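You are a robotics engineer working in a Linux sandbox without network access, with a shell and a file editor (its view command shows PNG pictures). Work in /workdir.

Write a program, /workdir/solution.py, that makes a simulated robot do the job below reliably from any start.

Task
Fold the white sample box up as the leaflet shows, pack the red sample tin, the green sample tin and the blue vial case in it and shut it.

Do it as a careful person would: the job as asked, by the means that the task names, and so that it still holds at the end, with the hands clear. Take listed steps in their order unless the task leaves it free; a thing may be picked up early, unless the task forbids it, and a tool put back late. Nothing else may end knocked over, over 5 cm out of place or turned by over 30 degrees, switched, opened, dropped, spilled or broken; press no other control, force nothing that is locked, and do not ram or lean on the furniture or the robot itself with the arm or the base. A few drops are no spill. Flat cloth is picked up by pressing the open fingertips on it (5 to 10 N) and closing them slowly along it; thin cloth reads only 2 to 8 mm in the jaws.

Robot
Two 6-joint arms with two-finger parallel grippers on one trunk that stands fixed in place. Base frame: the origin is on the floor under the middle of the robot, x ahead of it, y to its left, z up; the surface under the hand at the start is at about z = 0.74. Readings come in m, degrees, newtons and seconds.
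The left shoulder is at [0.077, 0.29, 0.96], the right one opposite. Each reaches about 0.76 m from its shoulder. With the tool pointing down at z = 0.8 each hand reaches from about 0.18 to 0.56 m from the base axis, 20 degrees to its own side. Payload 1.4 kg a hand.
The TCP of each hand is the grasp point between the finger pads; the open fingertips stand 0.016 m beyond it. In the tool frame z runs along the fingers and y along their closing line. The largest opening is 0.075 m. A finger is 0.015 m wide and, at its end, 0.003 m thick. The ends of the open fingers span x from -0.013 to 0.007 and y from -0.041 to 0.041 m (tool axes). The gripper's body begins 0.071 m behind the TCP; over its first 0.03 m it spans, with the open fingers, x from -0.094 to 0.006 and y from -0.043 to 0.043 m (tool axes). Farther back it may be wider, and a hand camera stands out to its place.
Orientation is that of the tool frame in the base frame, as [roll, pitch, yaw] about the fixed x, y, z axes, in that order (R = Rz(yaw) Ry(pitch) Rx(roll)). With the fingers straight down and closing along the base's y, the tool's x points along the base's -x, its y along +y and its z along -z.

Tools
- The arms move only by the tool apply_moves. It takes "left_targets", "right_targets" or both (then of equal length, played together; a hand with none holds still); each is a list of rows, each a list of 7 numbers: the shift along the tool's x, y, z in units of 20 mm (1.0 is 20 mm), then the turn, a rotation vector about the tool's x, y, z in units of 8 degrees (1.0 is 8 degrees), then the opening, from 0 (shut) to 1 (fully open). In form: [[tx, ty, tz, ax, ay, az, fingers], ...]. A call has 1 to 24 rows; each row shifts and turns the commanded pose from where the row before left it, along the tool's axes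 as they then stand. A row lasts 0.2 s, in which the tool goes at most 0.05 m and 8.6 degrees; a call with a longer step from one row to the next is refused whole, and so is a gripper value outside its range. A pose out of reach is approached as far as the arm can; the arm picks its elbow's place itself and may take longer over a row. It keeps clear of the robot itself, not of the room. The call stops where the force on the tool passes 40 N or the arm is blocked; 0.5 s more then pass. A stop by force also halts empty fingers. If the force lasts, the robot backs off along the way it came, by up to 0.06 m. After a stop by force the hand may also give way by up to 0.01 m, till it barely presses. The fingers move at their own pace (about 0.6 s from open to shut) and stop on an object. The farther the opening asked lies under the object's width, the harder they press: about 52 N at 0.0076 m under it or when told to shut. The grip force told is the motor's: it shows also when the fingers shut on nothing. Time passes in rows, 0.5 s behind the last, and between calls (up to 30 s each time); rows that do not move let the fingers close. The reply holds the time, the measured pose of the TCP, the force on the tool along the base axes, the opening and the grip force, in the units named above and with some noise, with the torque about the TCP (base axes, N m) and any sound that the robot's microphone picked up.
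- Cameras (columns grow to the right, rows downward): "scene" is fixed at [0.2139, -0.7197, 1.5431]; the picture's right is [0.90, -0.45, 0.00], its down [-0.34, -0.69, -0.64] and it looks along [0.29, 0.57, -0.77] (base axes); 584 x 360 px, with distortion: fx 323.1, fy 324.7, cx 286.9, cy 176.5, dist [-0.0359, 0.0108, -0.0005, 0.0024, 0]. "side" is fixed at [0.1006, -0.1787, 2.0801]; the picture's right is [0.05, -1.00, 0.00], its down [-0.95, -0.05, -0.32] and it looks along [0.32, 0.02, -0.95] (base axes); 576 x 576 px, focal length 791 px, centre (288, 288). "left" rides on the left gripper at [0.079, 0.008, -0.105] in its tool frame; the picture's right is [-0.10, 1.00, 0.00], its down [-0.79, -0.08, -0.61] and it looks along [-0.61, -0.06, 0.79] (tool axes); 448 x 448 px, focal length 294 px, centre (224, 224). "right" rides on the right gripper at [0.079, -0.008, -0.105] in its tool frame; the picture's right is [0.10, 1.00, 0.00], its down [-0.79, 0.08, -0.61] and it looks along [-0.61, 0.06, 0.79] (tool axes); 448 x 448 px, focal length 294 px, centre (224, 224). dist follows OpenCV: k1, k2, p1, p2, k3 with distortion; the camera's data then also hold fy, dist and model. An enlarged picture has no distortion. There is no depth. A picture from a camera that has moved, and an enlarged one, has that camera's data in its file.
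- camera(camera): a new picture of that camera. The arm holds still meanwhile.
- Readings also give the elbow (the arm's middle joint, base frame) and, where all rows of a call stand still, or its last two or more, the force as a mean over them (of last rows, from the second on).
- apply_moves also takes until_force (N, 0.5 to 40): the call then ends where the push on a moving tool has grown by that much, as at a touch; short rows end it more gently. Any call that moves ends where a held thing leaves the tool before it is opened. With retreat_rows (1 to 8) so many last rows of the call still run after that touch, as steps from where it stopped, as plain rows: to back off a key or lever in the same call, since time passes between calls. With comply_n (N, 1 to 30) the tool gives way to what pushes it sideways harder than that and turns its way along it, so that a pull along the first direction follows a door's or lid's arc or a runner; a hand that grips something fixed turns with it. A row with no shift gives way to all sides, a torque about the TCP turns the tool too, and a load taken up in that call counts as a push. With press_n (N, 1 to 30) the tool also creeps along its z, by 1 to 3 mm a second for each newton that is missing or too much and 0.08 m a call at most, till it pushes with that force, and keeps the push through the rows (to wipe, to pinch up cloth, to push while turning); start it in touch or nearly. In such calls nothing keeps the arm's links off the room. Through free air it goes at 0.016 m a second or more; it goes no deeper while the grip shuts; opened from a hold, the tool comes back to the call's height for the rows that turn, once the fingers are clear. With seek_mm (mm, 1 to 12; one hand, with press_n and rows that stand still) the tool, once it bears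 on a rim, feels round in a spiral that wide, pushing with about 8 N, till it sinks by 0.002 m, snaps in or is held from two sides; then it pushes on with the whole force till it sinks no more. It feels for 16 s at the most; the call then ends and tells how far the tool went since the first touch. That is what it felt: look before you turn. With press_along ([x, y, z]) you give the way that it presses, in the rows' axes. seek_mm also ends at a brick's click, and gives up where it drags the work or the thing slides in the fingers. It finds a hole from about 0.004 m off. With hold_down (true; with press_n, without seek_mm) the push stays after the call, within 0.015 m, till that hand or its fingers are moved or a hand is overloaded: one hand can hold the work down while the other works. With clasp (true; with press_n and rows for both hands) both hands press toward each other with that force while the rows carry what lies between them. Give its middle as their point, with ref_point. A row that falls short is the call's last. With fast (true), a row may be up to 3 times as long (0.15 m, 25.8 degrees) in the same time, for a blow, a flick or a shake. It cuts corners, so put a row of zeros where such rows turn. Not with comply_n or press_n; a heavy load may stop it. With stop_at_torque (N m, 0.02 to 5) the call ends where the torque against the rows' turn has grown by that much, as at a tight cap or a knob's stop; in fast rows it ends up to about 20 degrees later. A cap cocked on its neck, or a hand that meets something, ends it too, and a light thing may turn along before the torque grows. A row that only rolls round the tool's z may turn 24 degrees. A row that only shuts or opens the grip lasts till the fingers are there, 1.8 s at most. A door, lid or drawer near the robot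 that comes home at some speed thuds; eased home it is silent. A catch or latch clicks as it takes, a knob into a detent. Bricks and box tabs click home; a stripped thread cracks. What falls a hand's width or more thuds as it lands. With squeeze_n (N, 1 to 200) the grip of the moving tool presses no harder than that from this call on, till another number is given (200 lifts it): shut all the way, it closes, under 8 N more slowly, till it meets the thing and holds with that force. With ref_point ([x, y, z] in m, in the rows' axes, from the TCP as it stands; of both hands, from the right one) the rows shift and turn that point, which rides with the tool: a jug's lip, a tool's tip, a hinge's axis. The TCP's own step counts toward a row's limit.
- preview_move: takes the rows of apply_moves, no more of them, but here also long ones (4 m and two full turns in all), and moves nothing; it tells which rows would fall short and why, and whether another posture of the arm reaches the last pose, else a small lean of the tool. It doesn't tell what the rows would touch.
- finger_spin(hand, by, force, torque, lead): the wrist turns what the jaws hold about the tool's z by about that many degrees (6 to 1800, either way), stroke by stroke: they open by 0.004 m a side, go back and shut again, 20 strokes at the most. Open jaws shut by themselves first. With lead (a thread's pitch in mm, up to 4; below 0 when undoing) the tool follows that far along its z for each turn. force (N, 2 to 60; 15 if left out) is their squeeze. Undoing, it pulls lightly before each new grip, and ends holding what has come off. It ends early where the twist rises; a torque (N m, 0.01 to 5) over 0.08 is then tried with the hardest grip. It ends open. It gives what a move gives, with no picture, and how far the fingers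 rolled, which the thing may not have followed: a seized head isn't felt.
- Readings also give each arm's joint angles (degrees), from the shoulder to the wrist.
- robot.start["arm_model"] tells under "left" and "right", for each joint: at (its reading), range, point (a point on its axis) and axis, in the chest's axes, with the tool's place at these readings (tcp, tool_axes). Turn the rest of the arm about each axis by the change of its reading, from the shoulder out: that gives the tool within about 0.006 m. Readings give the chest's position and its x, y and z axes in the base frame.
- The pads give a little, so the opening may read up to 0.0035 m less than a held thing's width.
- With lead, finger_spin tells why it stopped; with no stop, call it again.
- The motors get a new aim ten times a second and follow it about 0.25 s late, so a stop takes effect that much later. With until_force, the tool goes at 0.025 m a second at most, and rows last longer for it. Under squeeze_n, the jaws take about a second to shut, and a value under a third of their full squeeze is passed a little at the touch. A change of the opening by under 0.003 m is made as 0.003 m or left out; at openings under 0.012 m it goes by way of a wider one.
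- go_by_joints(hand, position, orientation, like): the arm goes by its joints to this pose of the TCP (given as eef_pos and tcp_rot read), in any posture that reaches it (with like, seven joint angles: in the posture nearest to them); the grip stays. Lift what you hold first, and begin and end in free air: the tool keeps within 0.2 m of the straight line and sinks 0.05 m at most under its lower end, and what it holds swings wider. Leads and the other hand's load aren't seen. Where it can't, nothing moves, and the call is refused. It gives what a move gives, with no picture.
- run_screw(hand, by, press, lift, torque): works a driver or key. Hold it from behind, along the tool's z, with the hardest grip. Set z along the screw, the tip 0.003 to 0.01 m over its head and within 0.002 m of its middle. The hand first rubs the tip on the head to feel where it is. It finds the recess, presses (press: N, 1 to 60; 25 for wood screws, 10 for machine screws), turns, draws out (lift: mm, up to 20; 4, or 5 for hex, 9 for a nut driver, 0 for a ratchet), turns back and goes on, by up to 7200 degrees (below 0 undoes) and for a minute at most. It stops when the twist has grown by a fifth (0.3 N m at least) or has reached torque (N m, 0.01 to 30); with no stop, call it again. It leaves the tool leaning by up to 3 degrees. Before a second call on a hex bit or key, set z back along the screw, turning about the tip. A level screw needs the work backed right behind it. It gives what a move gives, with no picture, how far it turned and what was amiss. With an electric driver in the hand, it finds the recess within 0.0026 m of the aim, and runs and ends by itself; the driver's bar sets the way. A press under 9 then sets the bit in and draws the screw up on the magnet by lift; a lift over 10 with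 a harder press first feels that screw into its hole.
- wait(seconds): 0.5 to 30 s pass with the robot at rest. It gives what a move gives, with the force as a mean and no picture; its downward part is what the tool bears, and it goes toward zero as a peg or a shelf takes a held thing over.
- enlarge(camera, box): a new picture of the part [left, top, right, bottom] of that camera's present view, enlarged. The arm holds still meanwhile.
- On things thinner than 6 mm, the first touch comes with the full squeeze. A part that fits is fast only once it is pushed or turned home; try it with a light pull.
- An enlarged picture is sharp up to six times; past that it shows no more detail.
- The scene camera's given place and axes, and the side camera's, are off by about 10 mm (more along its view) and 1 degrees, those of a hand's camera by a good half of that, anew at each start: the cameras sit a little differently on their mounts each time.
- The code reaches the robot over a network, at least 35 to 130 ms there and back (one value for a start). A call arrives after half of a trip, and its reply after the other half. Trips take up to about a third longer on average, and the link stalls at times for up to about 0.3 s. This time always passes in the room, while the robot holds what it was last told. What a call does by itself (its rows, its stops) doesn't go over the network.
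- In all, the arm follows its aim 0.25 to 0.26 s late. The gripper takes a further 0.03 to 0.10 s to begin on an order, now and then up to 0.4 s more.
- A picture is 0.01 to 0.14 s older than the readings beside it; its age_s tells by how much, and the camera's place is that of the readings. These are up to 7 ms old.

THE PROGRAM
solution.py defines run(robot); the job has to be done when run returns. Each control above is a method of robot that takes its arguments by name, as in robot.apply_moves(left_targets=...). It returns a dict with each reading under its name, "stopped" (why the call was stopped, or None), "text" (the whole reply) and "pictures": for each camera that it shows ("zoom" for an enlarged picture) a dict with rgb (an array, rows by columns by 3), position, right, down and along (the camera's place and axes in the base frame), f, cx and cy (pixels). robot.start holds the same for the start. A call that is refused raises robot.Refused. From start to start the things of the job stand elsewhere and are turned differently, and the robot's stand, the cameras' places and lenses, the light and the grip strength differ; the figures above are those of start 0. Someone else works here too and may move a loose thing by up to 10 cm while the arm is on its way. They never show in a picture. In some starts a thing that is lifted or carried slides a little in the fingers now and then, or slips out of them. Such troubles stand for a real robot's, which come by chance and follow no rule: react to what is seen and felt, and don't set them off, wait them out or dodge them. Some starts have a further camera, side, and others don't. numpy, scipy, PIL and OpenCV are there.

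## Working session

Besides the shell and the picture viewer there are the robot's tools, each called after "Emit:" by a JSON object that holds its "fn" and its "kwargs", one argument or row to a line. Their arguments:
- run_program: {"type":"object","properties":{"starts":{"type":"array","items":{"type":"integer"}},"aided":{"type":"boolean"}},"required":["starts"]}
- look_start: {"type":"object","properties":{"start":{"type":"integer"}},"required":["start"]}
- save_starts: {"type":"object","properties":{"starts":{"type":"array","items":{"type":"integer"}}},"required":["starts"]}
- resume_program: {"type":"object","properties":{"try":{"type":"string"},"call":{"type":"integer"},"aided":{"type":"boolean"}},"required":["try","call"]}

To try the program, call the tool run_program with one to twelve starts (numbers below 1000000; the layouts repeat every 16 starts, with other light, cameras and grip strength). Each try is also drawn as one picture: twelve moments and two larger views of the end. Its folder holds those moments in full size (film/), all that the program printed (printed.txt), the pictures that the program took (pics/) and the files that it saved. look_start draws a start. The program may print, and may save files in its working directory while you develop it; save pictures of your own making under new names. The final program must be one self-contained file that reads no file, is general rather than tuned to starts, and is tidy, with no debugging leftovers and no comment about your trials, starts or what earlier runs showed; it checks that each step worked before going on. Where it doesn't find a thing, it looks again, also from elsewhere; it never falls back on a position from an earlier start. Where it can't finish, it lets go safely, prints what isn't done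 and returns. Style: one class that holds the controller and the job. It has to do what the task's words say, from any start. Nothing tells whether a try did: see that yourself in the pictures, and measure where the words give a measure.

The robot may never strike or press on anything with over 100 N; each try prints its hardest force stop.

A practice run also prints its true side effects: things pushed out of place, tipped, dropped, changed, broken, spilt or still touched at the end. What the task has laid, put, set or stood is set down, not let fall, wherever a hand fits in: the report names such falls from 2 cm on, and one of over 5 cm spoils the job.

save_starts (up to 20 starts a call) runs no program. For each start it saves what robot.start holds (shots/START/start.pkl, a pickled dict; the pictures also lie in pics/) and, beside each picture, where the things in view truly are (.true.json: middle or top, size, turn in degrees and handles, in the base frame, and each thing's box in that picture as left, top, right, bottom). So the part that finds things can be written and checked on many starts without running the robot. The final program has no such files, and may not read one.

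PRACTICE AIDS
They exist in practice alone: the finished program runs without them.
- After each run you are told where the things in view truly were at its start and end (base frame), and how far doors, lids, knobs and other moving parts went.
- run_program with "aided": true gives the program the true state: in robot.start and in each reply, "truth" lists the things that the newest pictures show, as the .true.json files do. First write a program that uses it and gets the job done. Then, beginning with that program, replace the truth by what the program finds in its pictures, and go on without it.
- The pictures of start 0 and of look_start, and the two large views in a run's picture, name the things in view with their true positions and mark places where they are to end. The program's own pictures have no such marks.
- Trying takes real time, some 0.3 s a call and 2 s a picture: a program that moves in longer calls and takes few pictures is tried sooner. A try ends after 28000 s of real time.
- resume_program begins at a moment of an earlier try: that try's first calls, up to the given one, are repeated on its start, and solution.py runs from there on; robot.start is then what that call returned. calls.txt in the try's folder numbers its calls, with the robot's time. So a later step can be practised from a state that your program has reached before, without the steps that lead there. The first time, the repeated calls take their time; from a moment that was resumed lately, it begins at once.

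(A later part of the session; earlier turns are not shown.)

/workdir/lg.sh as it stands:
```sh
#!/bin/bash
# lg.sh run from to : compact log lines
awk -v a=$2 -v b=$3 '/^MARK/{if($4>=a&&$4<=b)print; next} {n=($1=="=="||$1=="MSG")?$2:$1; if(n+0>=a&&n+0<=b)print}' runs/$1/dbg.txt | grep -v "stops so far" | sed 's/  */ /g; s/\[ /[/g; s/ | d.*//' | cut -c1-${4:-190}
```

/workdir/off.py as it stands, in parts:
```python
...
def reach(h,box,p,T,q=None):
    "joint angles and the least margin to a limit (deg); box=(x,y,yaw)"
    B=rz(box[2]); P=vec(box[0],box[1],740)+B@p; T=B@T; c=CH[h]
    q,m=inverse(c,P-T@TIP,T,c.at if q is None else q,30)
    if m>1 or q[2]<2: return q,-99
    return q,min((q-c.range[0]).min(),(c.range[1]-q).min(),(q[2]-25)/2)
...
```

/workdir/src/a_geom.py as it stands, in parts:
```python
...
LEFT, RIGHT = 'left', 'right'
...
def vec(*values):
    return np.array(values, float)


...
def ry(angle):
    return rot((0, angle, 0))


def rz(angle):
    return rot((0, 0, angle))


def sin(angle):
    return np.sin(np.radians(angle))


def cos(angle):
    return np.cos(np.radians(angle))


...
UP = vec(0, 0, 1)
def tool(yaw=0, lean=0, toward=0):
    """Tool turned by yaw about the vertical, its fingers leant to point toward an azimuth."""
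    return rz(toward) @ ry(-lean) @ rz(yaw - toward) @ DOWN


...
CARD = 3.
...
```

Emit:
{"fn": "run_program", "kwargs": {
  "starts": [0,8,13,2,4,9],
  "aided": true
}}

```text
start 0: the program ran to its end; ended at 613 s after 323 calls; force stops 3, the hardest at 40 N; side effects: none; picture: runs/070_start0/film.png
truly, at the start (base frame, m): white sample box middle [0.515, -0.199, 0.741], turned 166.0 degrees; red sample tin middle [0.554, 0.121, 0.75], turned 42.0 degrees; white sample box inside top [0.515, -0.201, 0.743], turned 166.0 degrees; green sample tin middle [0.47, 0.084, 0.75], turned 9.0 degrees; blue vial case middle [0.654, 0.147, 0.75], turned -45.0 degrees; white sample box right side middle [0.407, -0.172, 0.741], turned to 0.0 degrees (shut 90.0, open 0.0); white sample box right front ear middle [0.434, -0.068, 0.741], turned to -0.0 degrees (shut 90.0, open 0.0); white sample box right back ear middle [0.382, -0.274, 0.741], turned to 0.0 degrees (shut 90.0, open 0.0); white sample box front wall middle [0.541, -0.096, 0.741], turned to -0.0 degrees (shut 90.0, open 0.0); white sample box wall top middle [0.548, -0.069, 0.741], turned to -0.0 degrees (shut 90.0, open 0.0); white sample box inner wall middle [0.555, -0.042, 0.741], turned to 0.0 degrees (shut 90.0, open 0.0); white sample box back wall middle [0.489, -0.302, 0.741], turned to -0.0 degrees (shut 90.0, open 0.0); white sample box right lid wing middle [0.366, -0.378, 0.741], turned to 0.0 degrees (shut 90.0, open 0.0); white sample box lid middle [0.464, -0.4, 0.741], turned to 0.0 degrees (shut 90.0, open 0.0); white sample box left side middle [0.623, -0.226, 0.741], turned to 0.0 degrees (shut 90.0, open 0.0); white sample box left front ear middle [0.649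, -0.122, 0.741], turned to -0.0 degrees (shut 90.0, open 0.0)
truly, at the end (base frame, m): white sample box middle [0.413, -0.012, 0.741], turned -178.0 degrees; red sample tin middle [0.517, 0.227, 0.75], turned 42.0 degrees; white sample box inside top [0.413, -0.014, 0.743], turned -178.0 degrees; green sample tin middle [0.359, 0.251, 0.75], turned 8.0 degrees; blue vial case middle [0.654, 0.147, 0.75], turned -45.0 degrees; white sample box right side middle [0.327, -0.015, 0.766], turned to 90.6 degrees (shut 90.0, open 0.0); white sample box right back ear middle [0.357, -0.092, 0.766], turned to 92.1 degrees (shut 90.0, open 0.0); white sample box inner wall middle [0.41, 0.081, 0.799], turned to 71.9 degrees (shut 90.0, open 0.0); white sample box right front ear middle [0.353, 0.064, 0.766], turned to 90.1 degrees (shut 90.0, open 0.0); white sample box wall top middle [0.409, 0.101, 0.783], turned to 23.8 degrees (shut 90.0, open 0.0); white sample box front wall middle [0.41, 0.085, 0.761], turned to 51.2 degrees (shut 90.0, open 0.0); white sample box left back ear middle [0.476, -0.088, 0.767], turned to 90.7 degrees (shut 90.0, open 0.0); white sample box back wall middle [0.417, -0.119, 0.742], turned to 0.1 degrees (shut 90.0, open 0.0); white sample box left side middle [0.5, -0.009, 0.766], turned to 87.7 degrees (shut 90.0, open 0.0); white sample box left front ear middle [0.468, 0.069, 0.767], turned to 88.2 degrees (shut 90.0, open 0.0); white sample box lid middle [0.421, -0.219, 0.742], turned to -0.1 degrees (shut 90.0, open 0.0)
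truly, parts that move: white sample box right side turns from 90 (shut) to 0 (open) degrees: 0 at the start, 0 to 159.3 on the way, 90.6 at the end; white sample box right front ear turns from 90 (shut) to 0 (open) degrees: -0 at the start, -73 to 156.2 on the way, 90.1 at the end; white sample box right back ear turns from 90 (shut) to 0 (open) degrees: 0 at the start, -72.9 to 159.3 on the way, 92.1 at the end; white sample box front wall turns from 90 (shut) to 0 (open) degrees: -0 at the start, -0.3 to 90.7 on the way, 51.2 at the end; white sample box wall top turns from 90 (shut) to 0 (open) degrees: -0 at the start, -1.3 to 52.8 on the way, 23.8 at the end; white sample box inner wall turns from 90 (shut) to 0 (open) degrees: 0 at the start, -0.1 to 130.7 on the way, 71.9 at the end; white sample box back wall turns from 90 (shut) to 0 (open) degrees: -0 at the start, -1.3 to 0.3 on the way, 0.1 at the end; white sample box right lid wing turns from 90 (shut) to 0 (open) degrees: 0 at the start, 0 to 47.8 on the way, 22 at the end
  42 slide the blank to the left MISHAP a move was cut short (stopped in row 9 (right hand): the force on the tool passed its limit at 40 N (the readings are from after the stop); the
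  48 again: slide the blank to the left
  100 break the crease of the near side MISHAP a move was cut short (stopped in row 5 (right hand): the force on the tool passed its limit at 40 N (the readings are from after the stop); the
  106 again: break the crease of the near side
  194 slide the box toward the left hand MISHAP a move was cut short (stopped in row 11 (right hand): the force on the tool passed its limit at 40 N (the readings are from after the stop); th
  200 again: slide the box toward the left hand
  275 roll the front wall over the ears MISHAP a move was cut short (stopped in row 3 (left hand): the held thing left the tool; the commanded pose is now the measured one)
  281 again: roll the front wall over the ears
  287 roll the front wall over the ears MISHAP the box is not where it was
  293 again: roll the front wall over the ears
  299 roll the front wall over the ears MISHAP the box is not where it was
  305 again: roll the front wall over the ears
  311 roll the front wall over the ears MISHAP the box is not where it was
FAILED 317 23 could not roll the front wall over the ears: the box is not where it was fs=88 front=51 inner=72 nbe=92 top=24 | d [ 1.8 -1.2 -2.4 -0.1] t0

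start 8: the program ran to its end; ended at 762 s after 413 calls; force stops 2, the hardest at 40 N; side effects: none; picture: runs/070_start8/film.png
truly, at the start (base frame, m): white sample box middle [0.507, -0.041, 0.741], turned -151.0 degrees; red sample tin middle [0.384, 0.182, 0.75], turned 111.0 degrees; white sample box inside top [0.508, -0.043, 0.743], turned -151.0 degrees; green sample tin middle [0.413, 0.282, 0.75], turned 154.0 degrees; blue vial case middle [0.551, 0.266, 0.75], turned -39.0 degrees; white sample box right front ear middle [0.358, -0.002, 0.741], turned to -0.0 degrees (shut 90.0, open 0.0); white sample box inner wall middle [0.428, 0.099, 0.741], turned to 0.0 degrees (shut 90.0, open 0.0); white sample box right side middle [0.41, -0.096, 0.741], turned to 0.0 degrees (shut 90.0, open 0.0); white sample box wall top middle [0.441, 0.076, 0.741], turned to -0.0 degrees (shut 90.0, open 0.0); white sample box front wall middle [0.455, 0.051, 0.741], turned to -0.0 degrees (shut 90.0, open 0.0); white sample box left front ear middle [0.551, 0.107, 0.741], turned to -0.0 degrees (shut 90.0, open 0.0); white sample box right back ear middle [0.462, -0.188, 0.741], turned to 0.0 degrees (shut 90.0, open 0.0); white sample box back wall middle [0.559, -0.134, 0.741], turned to -0.0 degrees (shut 90.0, open 0.0); white sample box left side middle [0.604, 0.013, 0.741], turned to 0.0 degrees (shut 90.0, open 0.0); white sample box right lid wing middle [0.522, -0.274, 0.741], turned to 0.0 degrees (shut 90.0, open 0.0); white sample box lid middle [0.608, -0.222, 0.741], turned to 0.0 degrees (shut 90.0, open 0.0)
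truly, at the end (base frame, m): white sample box middle [0.409, -0.004, 0.741], turned -174.0 degrees; red sample tin middle [0.352, 0.25, 0.75], turned 113.0 degrees; white sample box inside top [0.409, -0.006, 0.743], turned -174.0 degrees; green sample tin middle [0.413, 0.282, 0.75], turned 154.0 degrees; blue vial case middle [0.551, 0.266, 0.75], turned -39.0 degrees; white sample box wall top middle [0.4, 0.074, 0.791], turned to 89.2 degrees (shut 90.0, open 0.0); white sample box inner wall middle [0.401, 0.07, 0.766], turned to 90.0 degrees (shut 90.0, open 0.0); white sample box front wall middle [0.4, 0.077, 0.766], turned to 89.4 degrees (shut 90.0, open 0.0); white sample box left side middle [0.495, 0.005, 0.766], turned to 89.2 degrees (shut 90.0, open 0.0); white sample box left front ear middle [0.457, 0.08, 0.766], turned to 89.6 degrees (shut 90.0, open 0.0); white sample box right side middle [0.323, -0.014, 0.766], turned to 90.2 degrees (shut 90.0, open 0.0); white sample box right front ear middle [0.343, 0.068, 0.766], turned to 89.6 degrees (shut 90.0, open 0.0); white sample box left back ear middle [0.476, -0.076, 0.766], turned to 89.5 degrees (shut 90.0, open 0.0); white sample box right back ear middle [0.358, -0.087, 0.766], turned to 92.0 degrees (shut 90.0, open 0.0); white sample box back wall middle [0.42, -0.109, 0.748], turned to 15.0 degrees (shut 90.0, open 0.0); white sample box lid flap middle [0.438, -0.282, 0.811], turned to 71.5 degrees (shut 90.0, open 0.0)
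truly, parts that move: white sample box right front ear turns from 90 (shut) to 0 (open) degrees: -0 at the start, -72 to 153.8 on the way, 89.6 at the end; white sample box inner wall turns from 90 (shut) to 0 (open) degrees: 0 at the start, 0 to 130.8 on the way, 90 at the end; white sample box right side turns from 90 (shut) to 0 (open) degrees: 0 at the start, 0 to 159 on the way, 90.2 at the end; white sample box wall top turns from 90 (shut) to 0 (open) degrees: -0 at the start, -1.4 to 89.8 on the way, 89.2 at the end; white sample box front wall turns from 90 (shut) to 0 (open) degrees: -0 at the start, -1.2 to 90.6 on the way, 89.4 at the end; white sample box left front ear turns from 90 (shut) to 0 (open) degrees: -0 at the start, -48.8 to 154.4 on the way, 89.6 at the end; white sample box right back ear turns from 90 (shut) to 0 (open) degrees: 0 at the start, -71.9 to 159.2 on the way, 92 at the end; white sample box back wall turns from 90 (shut) to 0 (open) degrees: -0 at the start, -1.2 to 48.8 on the way, 15 at the end
  29 draw the blank near MISHAP a move was cut short (stopped in row 9 (right hand): the force on the tool passed its limit at 40 N (the readings are from after the stop); the
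  35 again: draw the blank near
  72 again: raise the near side
  127 break the crease of the far wing MISHAP a move was cut short (stopped in row 5 (right hand): the force on the tool passed its limit at 40 N (the readings are from after the stop); the
  133 again: break the crease of the far wing
  286 again: fold the near wing
  297 again: fold the near wing
  308 again: fold the near wing
  336 again: fold the far wing
  373 raise the lid MISHAP a pose is out of reach
  379 again: raise the lid
  383 raise the lid MISHAP a pose is out of reach
  389 again: raise the lid
  392 raise the lid MISHAP a pose is out of reach
  398 again: raise the lid
  401 raise the lid MISHAP a pose is out of reach
FAILED 407 27 could not raise the lid: a pose is out of reach back=15 flap=72 nbe=92 | d [-7.4 13.6 -3.5 2. ] t0

start 13: the program ran to its end; ended at 859 s after 431 calls; force stops 3, the hardest at 40 N; side effects: none; picture: runs/070_start13/film.png
truly, at the start (base frame, m): white sample box middle [0.433, -0.218, 0.741], turned 150.0 degrees; red sample tin middle [0.355, 0.218, 0.75], turned 8.0 degrees; white sample box inside top [0.432, -0.22, 0.743], turned 150.0 degrees; green sample tin middle [0.409, 0.101, 0.75], turned -138.0 degrees; blue vial case middle [0.497, 0.069, 0.75], turned -94.0 degrees; white sample box right side middle [0.337, -0.162, 0.741], turned to 0.0 degrees (shut 90.0, open 0.0); white sample box right back ear middle [0.284, -0.254, 0.741], turned to 0.0 degrees (shut 90.0, open 0.0); white sample box back wall middle [0.38, -0.31, 0.741], turned to -0.0 degrees (shut 90.0, open 0.0); white sample box right front ear middle [0.391, -0.069, 0.741], turned to -0.0 degrees (shut 90.0, open 0.0); white sample box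 front wall middle [0.487, -0.126, 0.741], turned to -0.0 degrees (shut 90.0, open 0.0); white sample box right lid wing middle [0.24, -0.349, 0.741], turned to 0.0 degrees (shut 90.0, open 0.0); white sample box wall top middle [0.501, -0.102, 0.741], turned to -0.0 degrees (shut 90.0, open 0.0); white sample box lid middle [0.329, -0.397, 0.741], turned to 0.0 degrees (shut 90.0, open 0.0); white sample box left side middle [0.529, -0.274, 0.741], turned to 0.0 degrees (shut 90.0, open 0.0); white sample box left back ear middle [0.476, -0.365, 0.741], turned to 0.0 degrees (shut 90.0, open 0.0); white sample box inner wall middle [0.514, -0.078, 0.741], turned to 0.0 degrees (shut 90.0, open 0.0)
truly, at the end (base frame, m): white sample box middle [0.397, -0.006, 0.741], turned -178.0 degrees; red sample tin middle [0.363, 0.022, 0.753], turned -83.0 degrees; white sample box inside top [0.397, -0.007, 0.743], turned -178.0 degrees; green sample tin middle [0.365, -0.037, 0.753], turned 128.0 degrees; blue vial case middle [0.429, 0.009, 0.753], turned 92.0 degrees; white sample box wall top middle [0.395, 0.073, 0.791], turned to 87.7 degrees (shut 90.0, open 0.0); white sample box lid flap middle [0.395, 0.064, 0.776], turned to 88.7 degrees (shut 90.0, open 0.0); white sample box front wall middle [0.395, 0.076, 0.766], turned to 89.4 degrees (shut 90.0, open 0.0); white sample box inner wall middle [0.395, 0.069, 0.767], turned to 91.4 degrees (shut 90.0, open 0.0); white sample box right front ear middle [0.338, 0.071, 0.766], turned to 89.6 degrees (shut 90.0, open 0.0); white sample box left front ear middle [0.452, 0.074, 0.766], turned to 89.6 degrees (shut 90.0, open 0.0); white sample box lid middle [0.397, -0.013, 0.793], turned to 90.5 degrees (shut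 90.0, open 0.0); white sample box right lid wing middle [0.316, -0.012, 0.775], turned to 92.8 degrees (shut 90.0, open 0.0); white sample box left lid wing middle [0.478, -0.007, 0.775], turned to 94.1 degrees (shut 90.0, open 0.0); white sample box right side middle [0.311, -0.008, 0.766], turned to 90.3 degrees (shut 90.0, open 0.0); white sample box left side middle [0.484, -0.003, 0.766], turned to 89.1 degrees (shut 90.0, open 0.0)
truly, parts that move: white sample box right side turns from 90 (shut) to 0 (open) degrees: 0 at the start, 0 to 159.4 on the way, 90.3 at the end; white sample box right back ear turns from 90 (shut) to 0 (open) degrees: 0 at the start, -73.5 to 159.8 on the way, 89.6 at the end; white sample box back wall turns from 90 (shut) to 0 (open) degrees: -0 at the start, -1.3 to 90.5 on the way, 89.5 at the end; white sample box right front ear turns from 90 (shut) to 0 (open) degrees: -0 at the start, -73.6 to 153.8 on the way, 89.6 at the end; white sample box front wall turns from 90 (shut) to 0 (open) degrees: -0 at the start, -0.7 to 90.6 on the way, 89.4 at the end; white sample box right lid wing turns from 90 (shut) to 0 (open) degrees: 0 at the start, 0 to 162 on the way, 92.8 at the end; white sample box wall top turns from 90 (shut) to 0 (open) degrees: -0 at the start, -0.5 to 88.9 on the way, 87.7 at the end; white sample box lid turns from 90 (shut) to 0 (open) degrees: 0 at the start, -0.3 to 90.5 on the way, 90.5 at the end
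  126 break the crease of the far wing MISHAP a move was cut short (stopped in row 5 (right hand): the force on the tool passed its limit at 40 N (the readings are from after the stop); the
  132 again: break the crease of the far wing
  136 break the crease of the far wing MISHAP a move was cut short (stopped in row 2 (right hand): the force on the tool passed its limit at 40 N (the readings are from after the stop); the
  142 again: break the crease of the far wing
  173 break the crease of the inner MISHAP a move was cut short (stopped in row 10 (left hand): the force on the tool passed its limit at 40 N (the readings are from after the stop); the
  179 again: break the crease of the inner
  308 again: fold the near wing
DONE t=852 fw=94 flap=89 inner=91 lid=90 nw=93 top=88 | d [-1.3 2.2 -1.9 0.5] t0

start 2: the program ran to its end; ended at 760 s after 399 calls; force stops 0; side effects: shipper is still touched; picture: runs/070_start2/film.png
truly, at the start (base frame, m): white sample box middle [0.46, -0.203, 0.741], turned -164.0 degrees; red sample tin middle [0.646, 0.112, 0.75], turned 94.0 degrees; white sample box inside top [0.461, -0.204, 0.743], turned -164.0 degrees; green sample tin middle [0.484, 0.089, 0.75], turned -5.0 degrees; blue vial case middle [0.637, -0.03, 0.75], turned 124.0 degrees; white sample box right side middle [0.353, -0.233, 0.741], turned to 0.0 degrees (shut 90.0, open 0.0); white sample box right front ear middle [0.324, -0.13, 0.741], turned to -0.0 degrees (shut 90.0, open 0.0); white sample box right back ear middle [0.382, -0.335, 0.741], turned to 0.0 degrees (shut 90.0, open 0.0); white sample box front wall middle [0.431, -0.1, 0.741], turned to -0.0 degrees (shut 90.0, open 0.0); white sample box wall top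 middle [0.423, -0.074, 0.741], turned to -0.0 degrees (shut 90.0, open 0.0); white sample box inner wall middle [0.416, -0.047, 0.741], turned to 0.0 degrees (shut 90.0, open 0.0); white sample box back wall middle [0.489, -0.305, 0.741], turned to -0.0 degrees (shut 90.0, open 0.0); white sample box left side middle [0.567, -0.172, 0.741], turned to 0.0 degrees (shut 90.0, open 0.0); white sample box right lid wing middle [0.421, -0.433, 0.741], turned to 0.0 degrees (shut 90.0, open 0.0); white sample box left front ear middle [0.537, -0.069, 0.741], turned to -0.0 degrees (shut 90.0, open 0.0); white sample box lid middle [0.517, -0.402, 0.741], turned to 0.0 degrees (shut 90.0, open 0.0)
truly, at the end (base frame, m): white sample box middle [0.408, -0.038, 0.741], turned -179.0 degrees; red sample tin middle [0.646, 0.112, 0.75], turned 94.0 degrees; white sample box inside top [0.408, -0.039, 0.743], turned -179.0 degrees; green sample tin middle [0.365, 0.244, 0.75], turned -8.0 degrees; blue vial case middle [0.637, -0.03, 0.75], turned 124.0 degrees; white sample box right back ear middle [0.343, -0.116, 0.772], turned to 92.4 degrees (shut 90.0, open 0.0); white sample box back wall middle [0.409, -0.144, 0.741], turned to 0.0 degrees (shut 90.0, open 0.0); white sample box left back ear middle [0.47, -0.114, 0.768], turned to 91.9 degrees (shut 90.0, open 0.0); white sample box right side middle [0.316, -0.039, 0.765], turned to 76.3 degrees (shut 90.0, open 0.0); white sample box right front ear middle [0.342, 0.048, 0.772], turned to 73.1 degrees (shut 90.0, open 0.0); white sample box left side middle [0.496, -0.037, 0.766], turned to 86.4 degrees (shut 90.0, open 0.0); white sample box left front ear middle [0.466, 0.042, 0.768], turned to 89.1 degrees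 (shut 90.0, open 0.0); white sample box front wall middle [0.407, 0.069, 0.742], turned to 0.1 degrees (shut 90.0, open 0.0); white sample box wall top middle [0.406, 0.096, 0.742], turned to -0.5 degrees (shut 90.0, open 0.0); white sample box inner wall middle [0.406, 0.123, 0.749], turned to 19.0 degrees (shut 90.0, open 0.0); white sample box lid middle [0.411, -0.245, 0.741], turned to -0.0 degrees (shut 90.0, open 0.0)
truly, parts that move: white sample box right side turns from 90 (shut) to 0 (open) degrees: 0 at the start, 0 to 159.6 on the way, 76.3 at the end; white sample box right front ear turns from 90 (shut) to 0 (open) degrees: -0 at the start, -74 to 135.5 on the way, 73.1 at the end; white sample box right back ear turns from 90 (shut) to 0 (open) degrees: 0 at the start, -74 to 159.5 on the way, 92.4 at the end; white sample box front wall turns from 90 (shut) to 0 (open) degrees: -0 at the start, -0.9 to 1.2 on the way, 0.1 at the end; white sample box wall top turns from 90 (shut) to 0 (open) degrees: -0 at the start, -0.9 to 1.5 on the way, -0.5 at the end; white sample box inner wall turns from 90 (shut) to 0 (open) degrees: 0 at the start, -0.1 to 45.1 on the way, 19 at the end; white sample box back wall turns from 90 (shut) to 0 (open) degrees: -0 at the start, -0.7 to 0.4 on the way, 0 at the end; white sample box left side turns from 90 (shut) to 0 (open) degrees: 0 at the start, 0 to 158.5 on the way, 86.4 at the end
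  189 again: break the crease of the inner
  220 again: break the crease of the inner
  251 again: break the crease of the inner
  346 fold in the near front ear MISHAP a move was cut short (left hand out of reach, approached as far as the arm can: row 17 (row 17: the arm would meet the other arm; short by 0.01
  352 again: fold in the near front ear
  364 again: fold in the near front ear
  370 fold in the near front ear MISHAP a move was cut short (left hand out of reach, approached as far as the arm can: row 14 (row 14: the arm would meet the other arm; short by 0.00
  376 again: fold in the near front ear
  387 fold in the near front ear MISHAP a move was cut short (left hand out of reach, approached as far as the arm can: row 15 (row 15: the arm would meet the other arm; short by 0.00
FAILED 393 22 could not fold in the near front ear: a move was cut short (left hand out of reach, approached as far as the arm can: row 15 (row 15: the arm would meet the other arm; short by 0.006 m and 5.0 degrees)) fbe=93 fs=86 inner=19 nbe=92 nfe=73 ns=76 | d [ -2.8 -15.5 -2.5 -1.9] t0

start 4: the program ran to its end; ended at 143 s after 95 calls; force stops 0; side effects: none; picture: runs/070_start4/film.png
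truly, at the start (base frame, m): white sample box middle [0.446, -0.243, 0.741], turned -157.0 degrees; red sample tin middle [0.398, 0.11, 0.75], turned -48.0 degrees; white sample box inside top [0.446, -0.244, 0.743], turned -157.0 degrees; green sample tin middle [0.448, 0.02, 0.75], turned 75.0 degrees; blue vial case middle [0.649, 0.095, 0.75], turned 64.0 degrees; white sample box right front ear middle [0.301, -0.187, 0.741], turned to -0.0 degrees (shut 90.0, open 0.0); white sample box inner wall middle [0.382, -0.094, 0.741], turned to 0.0 degrees (shut 90.0, open 0.0); white sample box wall top middle [0.393, -0.119, 0.741], turned to -0.0 degrees (shut 90.0, open 0.0); white sample box front wall middle [0.404, -0.145, 0.741], turned to -0.0 degrees (shut 90.0, open 0.0); white sample box right side middle [0.343, -0.286, 0.741], turned to 0.0 degrees (shut 90.0, open 0.0); white sample box left front ear middle [0.506, -0.1, 0.741], turned to -0.0 degrees (shut 90.0, open 0.0); white sample box right back ear middle [0.385, -0.383, 0.741], turned to 0.0 degrees (shut 90.0, open 0.0); white sample box back wall middle [0.487, -0.34, 0.741], turned to -0.0 degrees (shut 90.0, open 0.0); white sample box left side middle [0.548, -0.199, 0.741], turned to 0.0 degrees (shut 90.0, open 0.0); white sample box left back ear middle [0.589, -0.296, 0.741], turned to 0.0 degrees (shut 90.0, open 0.0); white sample box right lid wing middle [0.435, -0.476, 0.741], turned to 0.0 degrees (shut 90.0, open 0.0)
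truly, at the end (base frame, m): white sample box middle [0.371, -0.135, 0.742], turned -153.0 degrees; red sample tin middle [0.306, 0.247, 0.75], turned -43.0 degrees; white sample box inside top [0.371, -0.136, 0.743], turned -153.0 degrees; green sample tin middle [0.379, 0.25, 0.75], turned 77.0 degrees; blue vial case middle [0.649, 0.095, 0.75], turned 64.0 degrees; white sample box right side middle [0.271, -0.185, 0.742], turned to 0.3 degrees (shut 90.0, open 0.0); white sample box right back ear middle [0.32, -0.279, 0.742], turned to 0.2 degrees (shut 90.0, open 0.0); white sample box right front ear middle [0.223, -0.089, 0.742], turned to 0.0 degrees (shut 90.0, open 0.0); white sample box back wall middle [0.419, -0.229, 0.741], turned to -0.0 degrees (shut 90.0, open 0.0); white sample box front wall middle [0.322, -0.04, 0.742], turned to 0.1 degrees (shut 90.0, open 0.0); white sample box right lid wing middle [0.376, -0.368, 0.742], turned to 0.1 degrees (shut 90.0, open 0.0); white sample box wall top middle [0.31, -0.015, 0.742], turned to -0.0 degrees (shut 90.0, open 0.0); white sample box lid middle [0.464, -0.319, 0.741], turned to 0.0 degrees (shut 90.0, open 0.0); white sample box inner wall middle [0.297, 0.01, 0.742], turned to 0.0 degrees (shut 90.0, open 0.0); white sample box left side middle [0.47, -0.084, 0.742], turned to 0.4 degrees (shut 90.0, open 0.0); white sample box left back ear middle [0.517, -0.179, 0.742], turned to 0.3 degrees (shut 90.0, open 0.0)
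truly, parts that move: white sample box right front ear turns from 90 (shut) to 0 (open) degrees: -0 at the start, -0 to 0.2 on the way, 0 at the end; white sample box inner wall turns from 90 (shut) to 0 (open) degrees: 0 at the start, 0 to 0 on the way, 0 at the end; white sample box wall top turns from 90 (shut) to 0 (open) degrees: -0 at the start, -0 to -0 on the way, -0 at the end; white sample box front wall turns from 90 (shut) to 0 (open) degrees: -0 at the start, -0 to 0.1 on the way, 0.1 at the end; white sample box right side turns from 90 (shut) to 0 (open) degrees: 0 at the start, 0 to 0.5 on the way, 0.3 at the end; white sample box left front ear turns from 90 (shut) to 0 (open) degrees: -0 at the start, -0 to 0.3 on the way, 0.2 at the end; white sample box right back ear turns from 90 (shut) to 0 (open) degrees: 0 at the start, 0 to 0.3 on the way, 0.2 at the end; white sample box back wall turns from 90 (shut) to 0 (open) degrees: -0 at the start, -0 to 0.2 on the way, -0 at the end
  55 raise the near side MISHAP a move was cut short (right hand out of reach, approached as far as the arm can: row 11 (row 11: the arm would meet the robot's body; short by 
  61 again: raise the near side
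  64 raise the near side MISHAP a move was cut short (right hand out of reach, approached as far as the arm can: row 11 (row 11: the arm would meet the robot's body; short by 
  70 again: raise the near side
  73 raise the near side MISHAP a move was cut short (right hand out of reach, approached as far as the arm can: row 11 (row 11: the arm would meet the robot's body; short by 
  79 again: raise the near side
  83 raise the near side MISHAP a move was cut short (right hand out of reach, approached as far as the arm can: row 11 (row 11: the arm would meet the robot's body; short by 
FAILED 89 7 could not raise the near side: a move was cut short (right hand out of reach, approached as far as the arm can: row 11 (row 11: the arm would meet the robot's body; short by 0.007 m and 1.0 degrees))  | d [-1.4 -9.8 0.6 -0.8] t0

start 9: the program ran to its end; ended at 81 s after 64 calls; force stops 0; side effects: none; picture: runs/070_start9/film.png
truly, at the start (base frame, m): white sample box middle [0.389, -0.34, 0.741], turned 174.0 degrees; red sample tin middle [0.404, 0.111, 0.75], turned -51.0 degrees; white sample box inside top [0.389, -0.341, 0.743], turned 174.0 degrees; green sample tin middle [0.264, 0.038, 0.75], turned 5.0 degrees; blue vial case middle [0.509, 0.11, 0.75], turned -125.0 degrees; white sample box right front ear middle [0.29, -0.221, 0.741], turned to -0.0 degrees (shut 90.0, open 0.0); white sample box front wall middle [0.4, -0.234, 0.741], turned to -0.0 degrees (shut 90.0, open 0.0); white sample box wall top middle [0.403, -0.206, 0.741], turned to -0.0 degrees (shut 90.0, open 0.0); white sample box inner wall middle [0.406, -0.179, 0.741], turned to 0.0 degrees (shut 90.0, open 0.0); white sample box right side middle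 [0.278, -0.328, 0.741], turned to 0.0 degrees (shut 90.0, open 0.0); white sample box left front ear middle [0.51, -0.244, 0.741], turned to -0.0 degrees (shut 90.0, open 0.0); white sample box left side middle [0.5, -0.351, 0.741], turned to 0.0 degrees (shut 90.0, open 0.0); white sample box right back ear middle [0.268, -0.433, 0.741], turned to 0.0 degrees (shut 90.0, open 0.0); white sample box back wall middle [0.378, -0.445, 0.741], turned to -0.0 degrees (shut 90.0, open 0.0); white sample box left back ear middle [0.488, -0.456, 0.741], turned to 0.0 degrees (shut 90.0, open 0.0); box leaflet middle [0.719, -0.207, 0.873], turned -81.0 degrees
truly, at the end (base frame, m): white sample box middle [0.389, -0.34, 0.741], turned 174.0 degrees; white sample box inside top [0.389, -0.341, 0.743], turned 174.0 degrees; green sample tin middle [0.264, 0.038, 0.75], turned 5.0 degrees; blue vial case middle [0.509, 0.11, 0.75], turned -125.0 degrees; white sample box right front ear middle [0.29, -0.221, 0.741], turned to -0.0 degrees (shut 90.0, open 0.0); white sample box right side middle [0.278, -0.328, 0.741], turned to 0.0 degrees (shut 90.0, open 0.0); white sample box inner wall middle [0.406, -0.179, 0.741], turned to 0.0 degrees (shut 90.0, open 0.0); white sample box wall top middle [0.403, -0.206, 0.741], turned to -0.0 degrees (shut 90.0, open 0.0); white sample box front wall middle [0.4, -0.234, 0.741], turned to -0.0 degrees (shut 90.0, open 0.0); white sample box right back ear middle [0.268, -0.433, 0.741], turned to 0.0 degrees (shut 90.0, open 0.0); white sample box back wall middle [0.378, -0.445, 0.741], turned to -0.0 degrees (shut 90.0, open 0.0); white sample box left side middle [0.5, -0.351, 0.741], turned to 0.0 degrees (shut 90.0, open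 0.0); white sample box left front ear middle [0.51, -0.244, 0.741], turned to -0.0 degrees (shut 90.0, open 0.0); white sample box left back ear middle [0.488, -0.456, 0.741], turned to 0.0 degrees (shut 90.0, open 0.0); white sample box right lid wing middle [0.267, -0.539, 0.741], turned to 0.0 degrees (shut 90.0, open 0.0); white sample box lid middle [0.367, -0.546, 0.741], turned to 0.0 degrees (shut 90.0, open 0.0)
truly, parts that move: white sample box right front ear turns from 90 (shut) to 0 (open) degrees: -0 at the start, -0 to -0 on the way, -0 at the end; white sample box front wall turns from 90 (shut) to 0 (open) degrees: -0 at the start, -0 to -0 on the way, -0 at the end; white sample box wall top turns from 90 (shut) to 0 (open) degrees: -0 at the start, -0 to -0 on the way, -0 at the end; white sample box inner wall turns from 90 (shut) to 0 (open) degrees: 0 at the start, 0 to 0 on the way, 0 at the end; white sample box right side turns from 90 (shut) to 0 (open) degrees: 0 at the start, 0 to 0 on the way, 0 at the end; white sample box left front ear turns from 90 (shut) to 0 (open) degrees: -0 at the start, -0 to -0 on the way, -0 at the end; white sample box left side turns from 90 (shut) to 0 (open) degrees: 0 at the start, 0 to 0 on the way, 0 at the end; white sample box right back ear turns from 90 (shut) to 0 (open) degrees: 0 at the start, 0 to 0 on the way, 0 at the end
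  10 find the blank MISHAP the camera does not make out its fingertips
  16 again: find the blank
  24 find the blank MISHAP the camera does not make out its fingertips
  30 again: find the blank
  38 find the blank MISHAP the camera does not make out its fingertips
  44 again: find the blank
  52 find the blank MISHAP the camera does not make out its fingertips
FAILED 58 0 could not find the blank: the camera does not make out its fingertips  | d [-6.1 12.6 -0.6 0.4] t0
```

```bash
cd /workdir; ./lg.sh 070_start0 262 281 170; echo; ./lg.sh 070_start13 280 296 170 | grep -v "look"; python3 - <<'E'
import cv2,numpy as np,glob
f=sorted(glob.glob('/workdir/runs/070_start9/pics/*right.png'))[:2]+sorted(glob.glob('/workdir/runs/070_start9/pics/*left.png'))[:2]
print(f)
cv2.imwrite('/workdir/v/a.png',cv2.resize(np.hstack([cv2.imread(x) for x in f]),None,fx=.7,fy=.7,interpolation=cv2.INTER_AREA))
E
```

```text
265 look r ok 227 - 19 dp [-0.1 1.4 -0.6] dr [-0.3 0.1 0.1] 
268 look l ok 107 - 35 dp [2.4 -1.6 0.2] dr [-0.5 -0.6 0.2] inner=17(19, 8)
269 low l [-54. 195.1 8.2] e [4. 3.2 -0. ] r [-0.1 0.2 -1.8] F [-3.7 1.3 1.7] w 0.0 g 36 fs=85 inner=20 nbe=92
270 over l [-51.9 71.1 64.6] e [6.1 2. -1. ] r [-1.3 -1. -1.2] F [-3. 5.8 3.6] w 57.4 g 0 fs=85 inner=68 nbe=92 top=14
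271 down l [-51.2 78. 28.2] e [6.8 9.7 -2.5] r [0.5 -1.5 -2.6] F [0.2 -3.4 7.6] w 37.8 g 2 fs=87 inner=131 nbe=92 top=16
273 squeezed l [-52.1 77.9 25.2] e [6.3 -0.1 1.7] r [-1.3 -1. -0.7] F [2.7 -2.8 1.4] w 8.8 g 39 fs=88 inner=124 nbe=92 top=53
 MSG 275 stopped in row 3 (left hand): the held thing left the tool; the commanded pose is now the measured one
== 275 t=541 MISHAP a move was cut short (stopped in row 3 (left hand): the held thing left the tool; the commanded pose is now the measured one) fs=88 inner=122 nbe=92 t
== 281 t=548 roll the front wall over the ears fs=88 front=51 inner=72 nbe=92 top=24

280 down l [-55.3 78.4 27.2] e [2.7 10.1 -3.5] r [1.4 -0.4 -1.3] F [-1.4 -3.7 7.3] w 37.8 g 2 fs=88 inner=133 nbe=93 top=18
282 squeezed l [-55.7 77.3 24.9] e [3. -0.8 1.9] r [-1. -0.8 -0.6] F [5.6 -4.3 1.8] w 8.6 g 35 inner=124 nbe=93 top=54
284 pressed l [-57.7 76. 24.7] e [0. -1.6 4.1] r [-0.4 0.2 -0.4] F [-6.6 3.6 10.4] w 11.5 g 4 inner=123 nbe=93 top=51
285 pressed l [-57.2 75.3 23.2] e [0.7 -0.8 7.2] r [-0.4 -0. -0.6] F [-2. 1.1 17.2] w 11.5 g 4 inner=122 nbe=93 top=52
286 pressed l [-57.4 75. 22. ] e [0. -0.7 7.8] r [-0.3 0.1 -0.7] F [-0.3 1.6 23. ] w 11.7 g 4 inner=118 nbe=93 top=56
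 MSG 289 heard: click, click
289 pressed l [-59.8 77.4 13.9] e [-1.8 1.4 1.9] r [-0.1 0.3 -0.9] F [-1.8 0.6 29.1] w 12.6 g 0 nbe=93
MARK 24 call 291 t=584
== 291 t=584 fold the near wing nbe=93
['/workdir/runs/070_start9/pics/000_right.png', '/workdir/runs/070_start9/pics/008_right.png', '/workdir/runs/070_start9/pics/000_left.png', '/workdir/runs/070_start9/pics/012_left.png']
```

View /workdir/v/a.png

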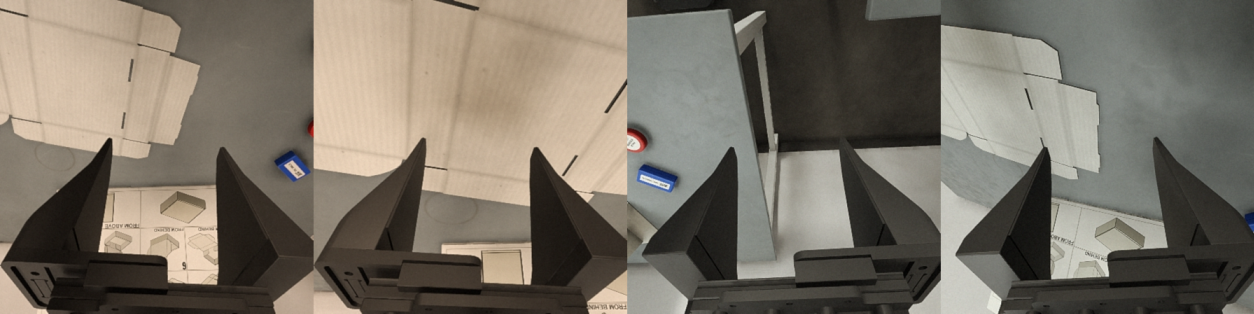

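```bash
cd /workdir; ./lg.sh 070_start2 150 262 140 | grep -E "bite|roll r|roll l|look" | sed 's/dr \[[^]]*\]//' | cut -c1-135 | head -24; echo; ./lg.sh 070_start8 272 320 135 | grep -E "low|leg 1[45-6]|peak|look r" | sed 's/ w 0.0 g [0-9]*//; s/dr \[[^]]*\]//' | head -20; ./lg.sh 070_start13 292 320 135 | grep -E "low|leg|peak|look r" | sed 's/ w 0.0 g [0-9]*//; s/dr \[[^]]*\]//' | head -11
```

```text
151 bite flap 54 0 -2 r [1.4 -300.3 -0.4] e [1.7 4.9 -2.8] r [1.5 0.2 -0.2] F [-0.1 -4.6 21.1] w 37.0 g 13 fs=28 fw=18 nbe=-39 nw=21
153 roll r [1.5 -289.3 16.7] e [1.5 7.2 -0.5] r [1.4 0.4 0. ] F [-2.1 0.3 25. ] w 36.5 g 10 fs=28 fw=18 flap=56 nbe=-39 nw=21
156 look r ok 90 - 1 dp [-0.4 -0.5 -0.1]  flap=28(37, 1)
160 look l ok 160 - 0 dp [2.5 -1.1 -0. ]  inner=1(47, 0)
164 bite inner 46 24 -2 l [-14.6 160.6 -1.4] e [-10.1 -1.3 -3.9] r [-0.9 1.6 -0.3] F [-1.9 2.1 17. ] w 42.0 g 10 fs=28 flap=27 nbe=-39 
166 roll l [-9.7 146.8 11. ] e [-4.7 -8. -6.9] r [-2.1 0.9 0. ] F [-1.6 4.3 20. ] w 33.0 g 0 fs=28 flap=27 inner=1 nbe=-39 nfe=-39 nw=2
169 look l ok 156 - 0 dp [-1.1 2.4 -0.2]  inner=1(47, 0)
171 look l ok 152 - 0 dp [0.5 0.7 -0.3]  inner=1(47, 0)
175 bite inner 46 24 -1 l [-13. 159.1 -1.2] e [-8.6 -3.2 -4. ] r [-1.5 1.4 -0.1] F [2.6 2.3 16.8] w 41.5 g 9 fs=28 flap=27 inner=1 nbe=
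177 roll l [-7.9 145.3 11.2] e [-2.9 -9.6 -6.7] r [-2.2 0.1 0.1] F [-2.2 5.1 18.8] w 32.0 g 0 fs=28 flap=27 inner=1 nbe=-38 nfe=-38 nw=
180 look l ok 153 - 0 dp [-0.3 1.9 0. ]  inner=1(46, 0)
182 look l ok 158 - 0 dp [0.1 -0.2 -0.1]  inner=0(47, 0)
186 bite inner 46 24 -3.5 l [-14. 163.2 -1.3] e [-9.7 1.3 -3.3] r [0. 1.5 -0.7] F [1. 3.5 17.6] w 37.7 g 9 fs=28 flap=27 nbe=-38 nfe=-3
189 look l ok 158 - 0 dp [0.8 2.4 0.7]  inner=0(45, 0)
191 look l ok 158 - 0 dp [0.4 1. -0.3]  inner=0(47, 0)
195 bite inner 46 24 -2 l [-14.2 159.5 -0.9] e [-10. -2.8 -3.3] r [-1.3 1.7 -0.4] F [1.6 1.4 17.1] w 40.5 g 7 fs=28 flap=27 nbe=-38 nfe
197 roll l [-8.5 146.8 11.6] e [-3.5 -8. -6.3] r [-1.9 0.1 0.2] F [-2.8 6.3 19.2] w 34.5 g 0 fs=28 flap=27 inner=1 nbe=-38 nfe=-38 nw=2
200 look l ok 155 - 0 dp [-0.5 1.3 0. ]  inner=1(46, 0)
202 look l ok 153 - 1 dp [0.2 0.3 -0.1]  inner=1(47, 0)
206 bite inner 46 24 -1 l [-13.3 160.4 -1.1] e [-9. -2. -3.9] r [-1.7 1.8 -0.3] F [0.9 3.5 17.7] w 39.0 g 11 fs=28 flap=27 inner=1 nbe=
208 roll l [-7. 147.7 10.8] e [-2. -7.2 -7.1] r [-1.8 0.2 0.1] F [-2.1 5.1 18.2] w 32.0 g 0 fs=28 flap=27 inner=1 nbe=-38 nfe=-38 nw=21
211 look l ok 150 - 1 dp [-0.6 2.2 0.1]  inner=0(46, 0)
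213 look l ok 158 - 0 dp [0.2 -0.3 -0. ]  inner=0(47, 0)
217 bite inner 46 24 -3.5 l [-13.2 163. -1.2] e [-9. 1. -3.2] r [-0.1 1.4 -0.9] F [0.3 1.2 20. ] w 37.5 g 7 fs=28 flap=27 nbe=-38 nfe=-

276 look r ok 142 - 3 dp [0. 1.4 0. ]  nw=22(43, 0)
278 low r [-127.3 -215.3 9.3] e [-0.2 -0.3 0.3] r [0. -0.1 0. ] F [-3.1 0.5 1.7] fw=28 flap=28 nbe=92 nw=21
286 look r ok 113 - 16 dp [-20.7 12.9 0.3]  nw=27(41, 0)
288 look r ok 147 - 11 dp [-1.1 -0.3 -0.2]  nw=26(44, 0)
290 low r [-125.5 -215. 11.2] e [0.5 0. 0.7] r [-0. -0.1 0.1] F [-3.2 1.7 2. ] fw=28 flap=28 nbe=92 nw=25
297 look r ok 118 - 9 dp [-1. -0.2 0.3]  nw=28(37, 0)
299 look r ok 142 - 16 dp [-0.1 0.4 -0.1]  nw=28(43, 0)
301 low r [-125.2 -215.7 11.4] e [0.3 -0.7 0.3] r [-0. -0.2 0.2] F [-1.9 1.3 0.8] fw=28 flap=28 nbe=92 nw=28
308 look r ok 117 - 11 dp [0.2 -0.3 0.2]  nw=47(37, 3)
310 look r ok 133 - 15 dp [-0.1 0.1 -0.1]  nw=46(39, 4)
312 low r [-118. -214.6 17.4] e [-0.2 0.4 0.3] r [0.2 -0.1 0.2] F [-3.6 2. 1.1] fw=28 flap=28 nbe=92 nw=46
318 leg 144 r [-57.4 -214.1 22.1] e [2.1 0.9 -0. ] r [0.1 -0.3 0.1] F [-4.6 -0.1 4.3] fw=28 flap=28 nbe=92 nw=144
319 leg 161 r [-53. -214.4 12.6] e [1.1 0.6 -1.1] r [0.3 -0.1 0.1] F [-2.7 1.6 5.5] fw=28 flap=28 nbe=92 nw=163
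320 peak r [-52.9 -214.4 12.3] e [1.2 0.6 -1.4] r [0.3 -0.1 0.1] F [-1.2 1.3 4.2] fw=28 flap=28 nbe=92 nw=164
298 look r ok 139 - 9 dp [1.1 0.2 0.3]  nw=22(44, 0)
300 low r [-126.7 -215.2 10. ] e [0.2 -0.2 0.7] r [-0.1 -0.4 0.2] F [-2. -0.1 0.8] fw=29 flap=28 nbe=93 nw=23
301 leg 32 r [-120.7 -214.1 11.5] e [-0.7 0.9 -0.3] r [0.2 0.1 -0. ] F [-4.7 1.9 -2.4] fw=29 flap=28 nbe=93 nw=24
302 leg 51 r [-118.9 -214.7 14.5] e [-7.4 0.3 -2.8] r [0.4 1.3 0.1] F [-4.9 1.7 -2.8] fw=29 flap=28 nbe=93 nw=28
303 leg 69 r [-114.2 -215.6 20.8] e [-13.5 -0.6 -4. ] r [0.4 3.1 0.4] F [-6.9 2.4 -3. ] fw=29 flap=28 nbe=93 nw=39
304 leg 88 r [-99.1 -217.6 29.5] e [-11.1 -2.6 -2. ] r [-0.4 2.5 -0.5] F [-11.5 -1.4 3.5] fw=29 flap=28 nbe=93 nw=56
305 leg 106 r [-68.6 -217.2 36.5] e [9.1 -2.2 4.5] r [-0.5 -1.6 -0.3] F [-6.1 -0.3 1.6] fw=29 flap=28 nbe=93 nw=99
306 leg 124 r [-25.5 -206.4 44.2] e [42.6 8.6 15.4] r [1.1 -9.4 0.7] F [-3.6 1.2 1.7] fw=29 flap=28 nbe=93 nw=56
308 look r ok 86 - 14 dp [-9.4 5.3 0.5]  nw=42(36, 1)
310 look r ok 124 - 9 dp [-0.1 -0. -0.1]  nw=42(41, 1)
312 low r [-117.8 -214.1 16.6] e [2.3 0.9 0.9] r [0.2 -0.4 -0.2] F [-3.9 -0.2 1.6] fw=29 flap=28 nbe=93 nw=42
```

```bash
cd /workdir; ./lg.sh 070_start2 250 262 140 | grep -E "bite|roll l" | cut -c1-120; cat > /tmp/s.py <<'E'
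exec(open('/workdir/off.py').read())
def st(spot,outward,inset,lean,width,skew):
    out=rz(outward)[:,0]; along=out*cos(lean)+UP*sin(lean)
    return vec(*spot,CARD)-inset*out+along*width/2, tool((outward+90)%180,lean,outward)@ry(-skew)
for box in ((404,-77,0),(404,-58,0),(390,-8,0),(404,-8,0),(404,5,0),(404,-8,-6),(404,-8,6)):
    print(box,[max([roll for roll in range(20,64,2) if reach(LEFT,box,*st((-15,137.5),90,-3,roll,41,skew))[1]>3],default=0) for skew in (0,8,16,24)])
E
python3 /tmp/s.py; ./lg.sh 070_start4 44 56 150 | cut -c1-150;  ./lg.sh 070_start2 290 346 150 | grep -E "slid|^==|ear peak" | cut -c1-130; ./lg.sh 070_start8 362 374 150 | cut -c1-130
```

```text
257 bite inner 46 24 -2 l [-15.4 161.1 -1.1] e [-11.2 -1.2 -3.6] r [-1.4 2. -0.6] F [0.9 1.7 17. ] w 38.5 g 8 fs=28 flap
(404, -77, 0) [32, 38, 46, 52]
(404, -58, 0) [34, 42, 48, 56]
(390, -8, 0) [46, 52, 58, 62]
(404, -8, 0) [44, 50, 58, 62]
(404, 5, 0) [46, 52, 60, 62]
(404, -8, -6) [46, 54, 62, 62]
(404, -8, 6) [42, 48, 54, 58]
44 slid r [77.6 117.4 2.3] e [8.3 -2.3 -0.7] r [0.4 -1.8 0. ] F [-5.7 -7.8 14.6] w 74.8 g 0
47 look r ok 117 - 1 dp [21.4 24.3 -1.1] dr [-0.3 0.1 -1.8] 
49 slid r [28.4 32.5 1.4] e [4.4 0.2 -1.6] r [0.8 -0.9 -0.3] F [-6. -8. 12.9] w 75.0 g 0
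52 look r ok 136 - 1 dp [1.1 2.3 -0. ] dr [-0.1 -0. -0.2] 
MARK 7 call 52 t=89
== 52 t=89 raise the near side
54 look r ok 82 - 1 dp [-3. -5.6 -2.2] dr [-0.4 0.7 0.1] ns=0(9, 0)
 MSG 55 right hand out of reach, approached as far as the arm can: row 11 (row 11: the arm would meet the robot's body; short by 0.004 m and 1.0 degre
== 55 t=97 MISHAP a move was cut short (right hand out of reach, approached as far as the arm can: row 11 (row 11: the arm would meet the robot's body
295 slid r [23.3 122.7 4.1] e [10. 0.2 1.1] r [0.8 -0.8 -0.1] F [-2.4 -9.9 16.5] w 74.7 g 0 fbe=-35 ffe=-35 inner=19 nbe=-38 nfe=-
== 298 t=564 fold in the far back ear fbe=-35 ffe=-35 inner=19 nbe=-38 nfe=-38
310 ear peak r [70.9 -40.4 30.5] e [-2.6 2.1 -0.5] r [0.6 1.1 0. ] F [-6.5 -4.6 1.4] w 2.5 g 24 fbe=160 ffe=-35 fw=19 front=1 inne
== 313 t=601 fold in the near back ear fbe=93 ffe=-35 fs=85 fw=19 front=1 inner=19 nfe=-38
321 ear peak r [-71.8 -39.2 31.6] e [1.7 3.2 0.6] r [0.8 -0.2 0.1] F [3.4 3.1 -0.8] w 2.5 g 25 fbe=93 ffe=-35 fs=85 front=1 inner=
== 324 t=629 fold in the far front ear fbe=93 ffe=-35 fs=85 front=1 inner=19 nbe=92 nfe=-38 nw=20
337 ear peak l [67.3 45.4 25.8] e [-2.5 1.4 -5.2] r [-0.4 0.6 0.2] F [-4.4 5.3 0.1] w 2.5 g 23 fbe=93 ffe=154 inner=19 nbe=92 nfe=
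== 340 t=668 fold in the near front ear fbe=93 fs=86 inner=19 nbe=92 nfe=-38
== 346 t=681 MISHAP a move was cut short (left hand out of reach, approached as far as the arm can: row 17 (row 17: the arm would 
364 look l ok 111 - 78 dp [-0.3 -1.8 0.3] dr [-0.2 0. 0.4] 
367 look r ok 43 - 10 dp [-0. 0.4 0. ] dr [0.1 -0. -0. ] flap=78(0, 0)
369 flap held r [-1.2 -285.8 19.3] e [-1.2 1.3 -0.8] r [0. 0.2 -0.1] F [-1.1 -1.2 3.1] w 2.5 g 22 flap=77 nbe=92
370 lifted r [-0.5 -184.4 188.1] e [-0.5 -0.1 -0.1] r [0.1 0.2 0.4] F [-6.7 -3.5 -4.5] w 2.5 g 22 back=49 flap=52 lid=11 nbe=92
373 look r ok 96 - 19 dp [-0.7 0.1 -0.7] dr [0. 0. -0.3] back=15(12, 0) lid=-1(0, 0) flap=73(37, 5)
== 373 t=711 MISHAP a pose is out of reach back=15 flap=72 nbe=92
```

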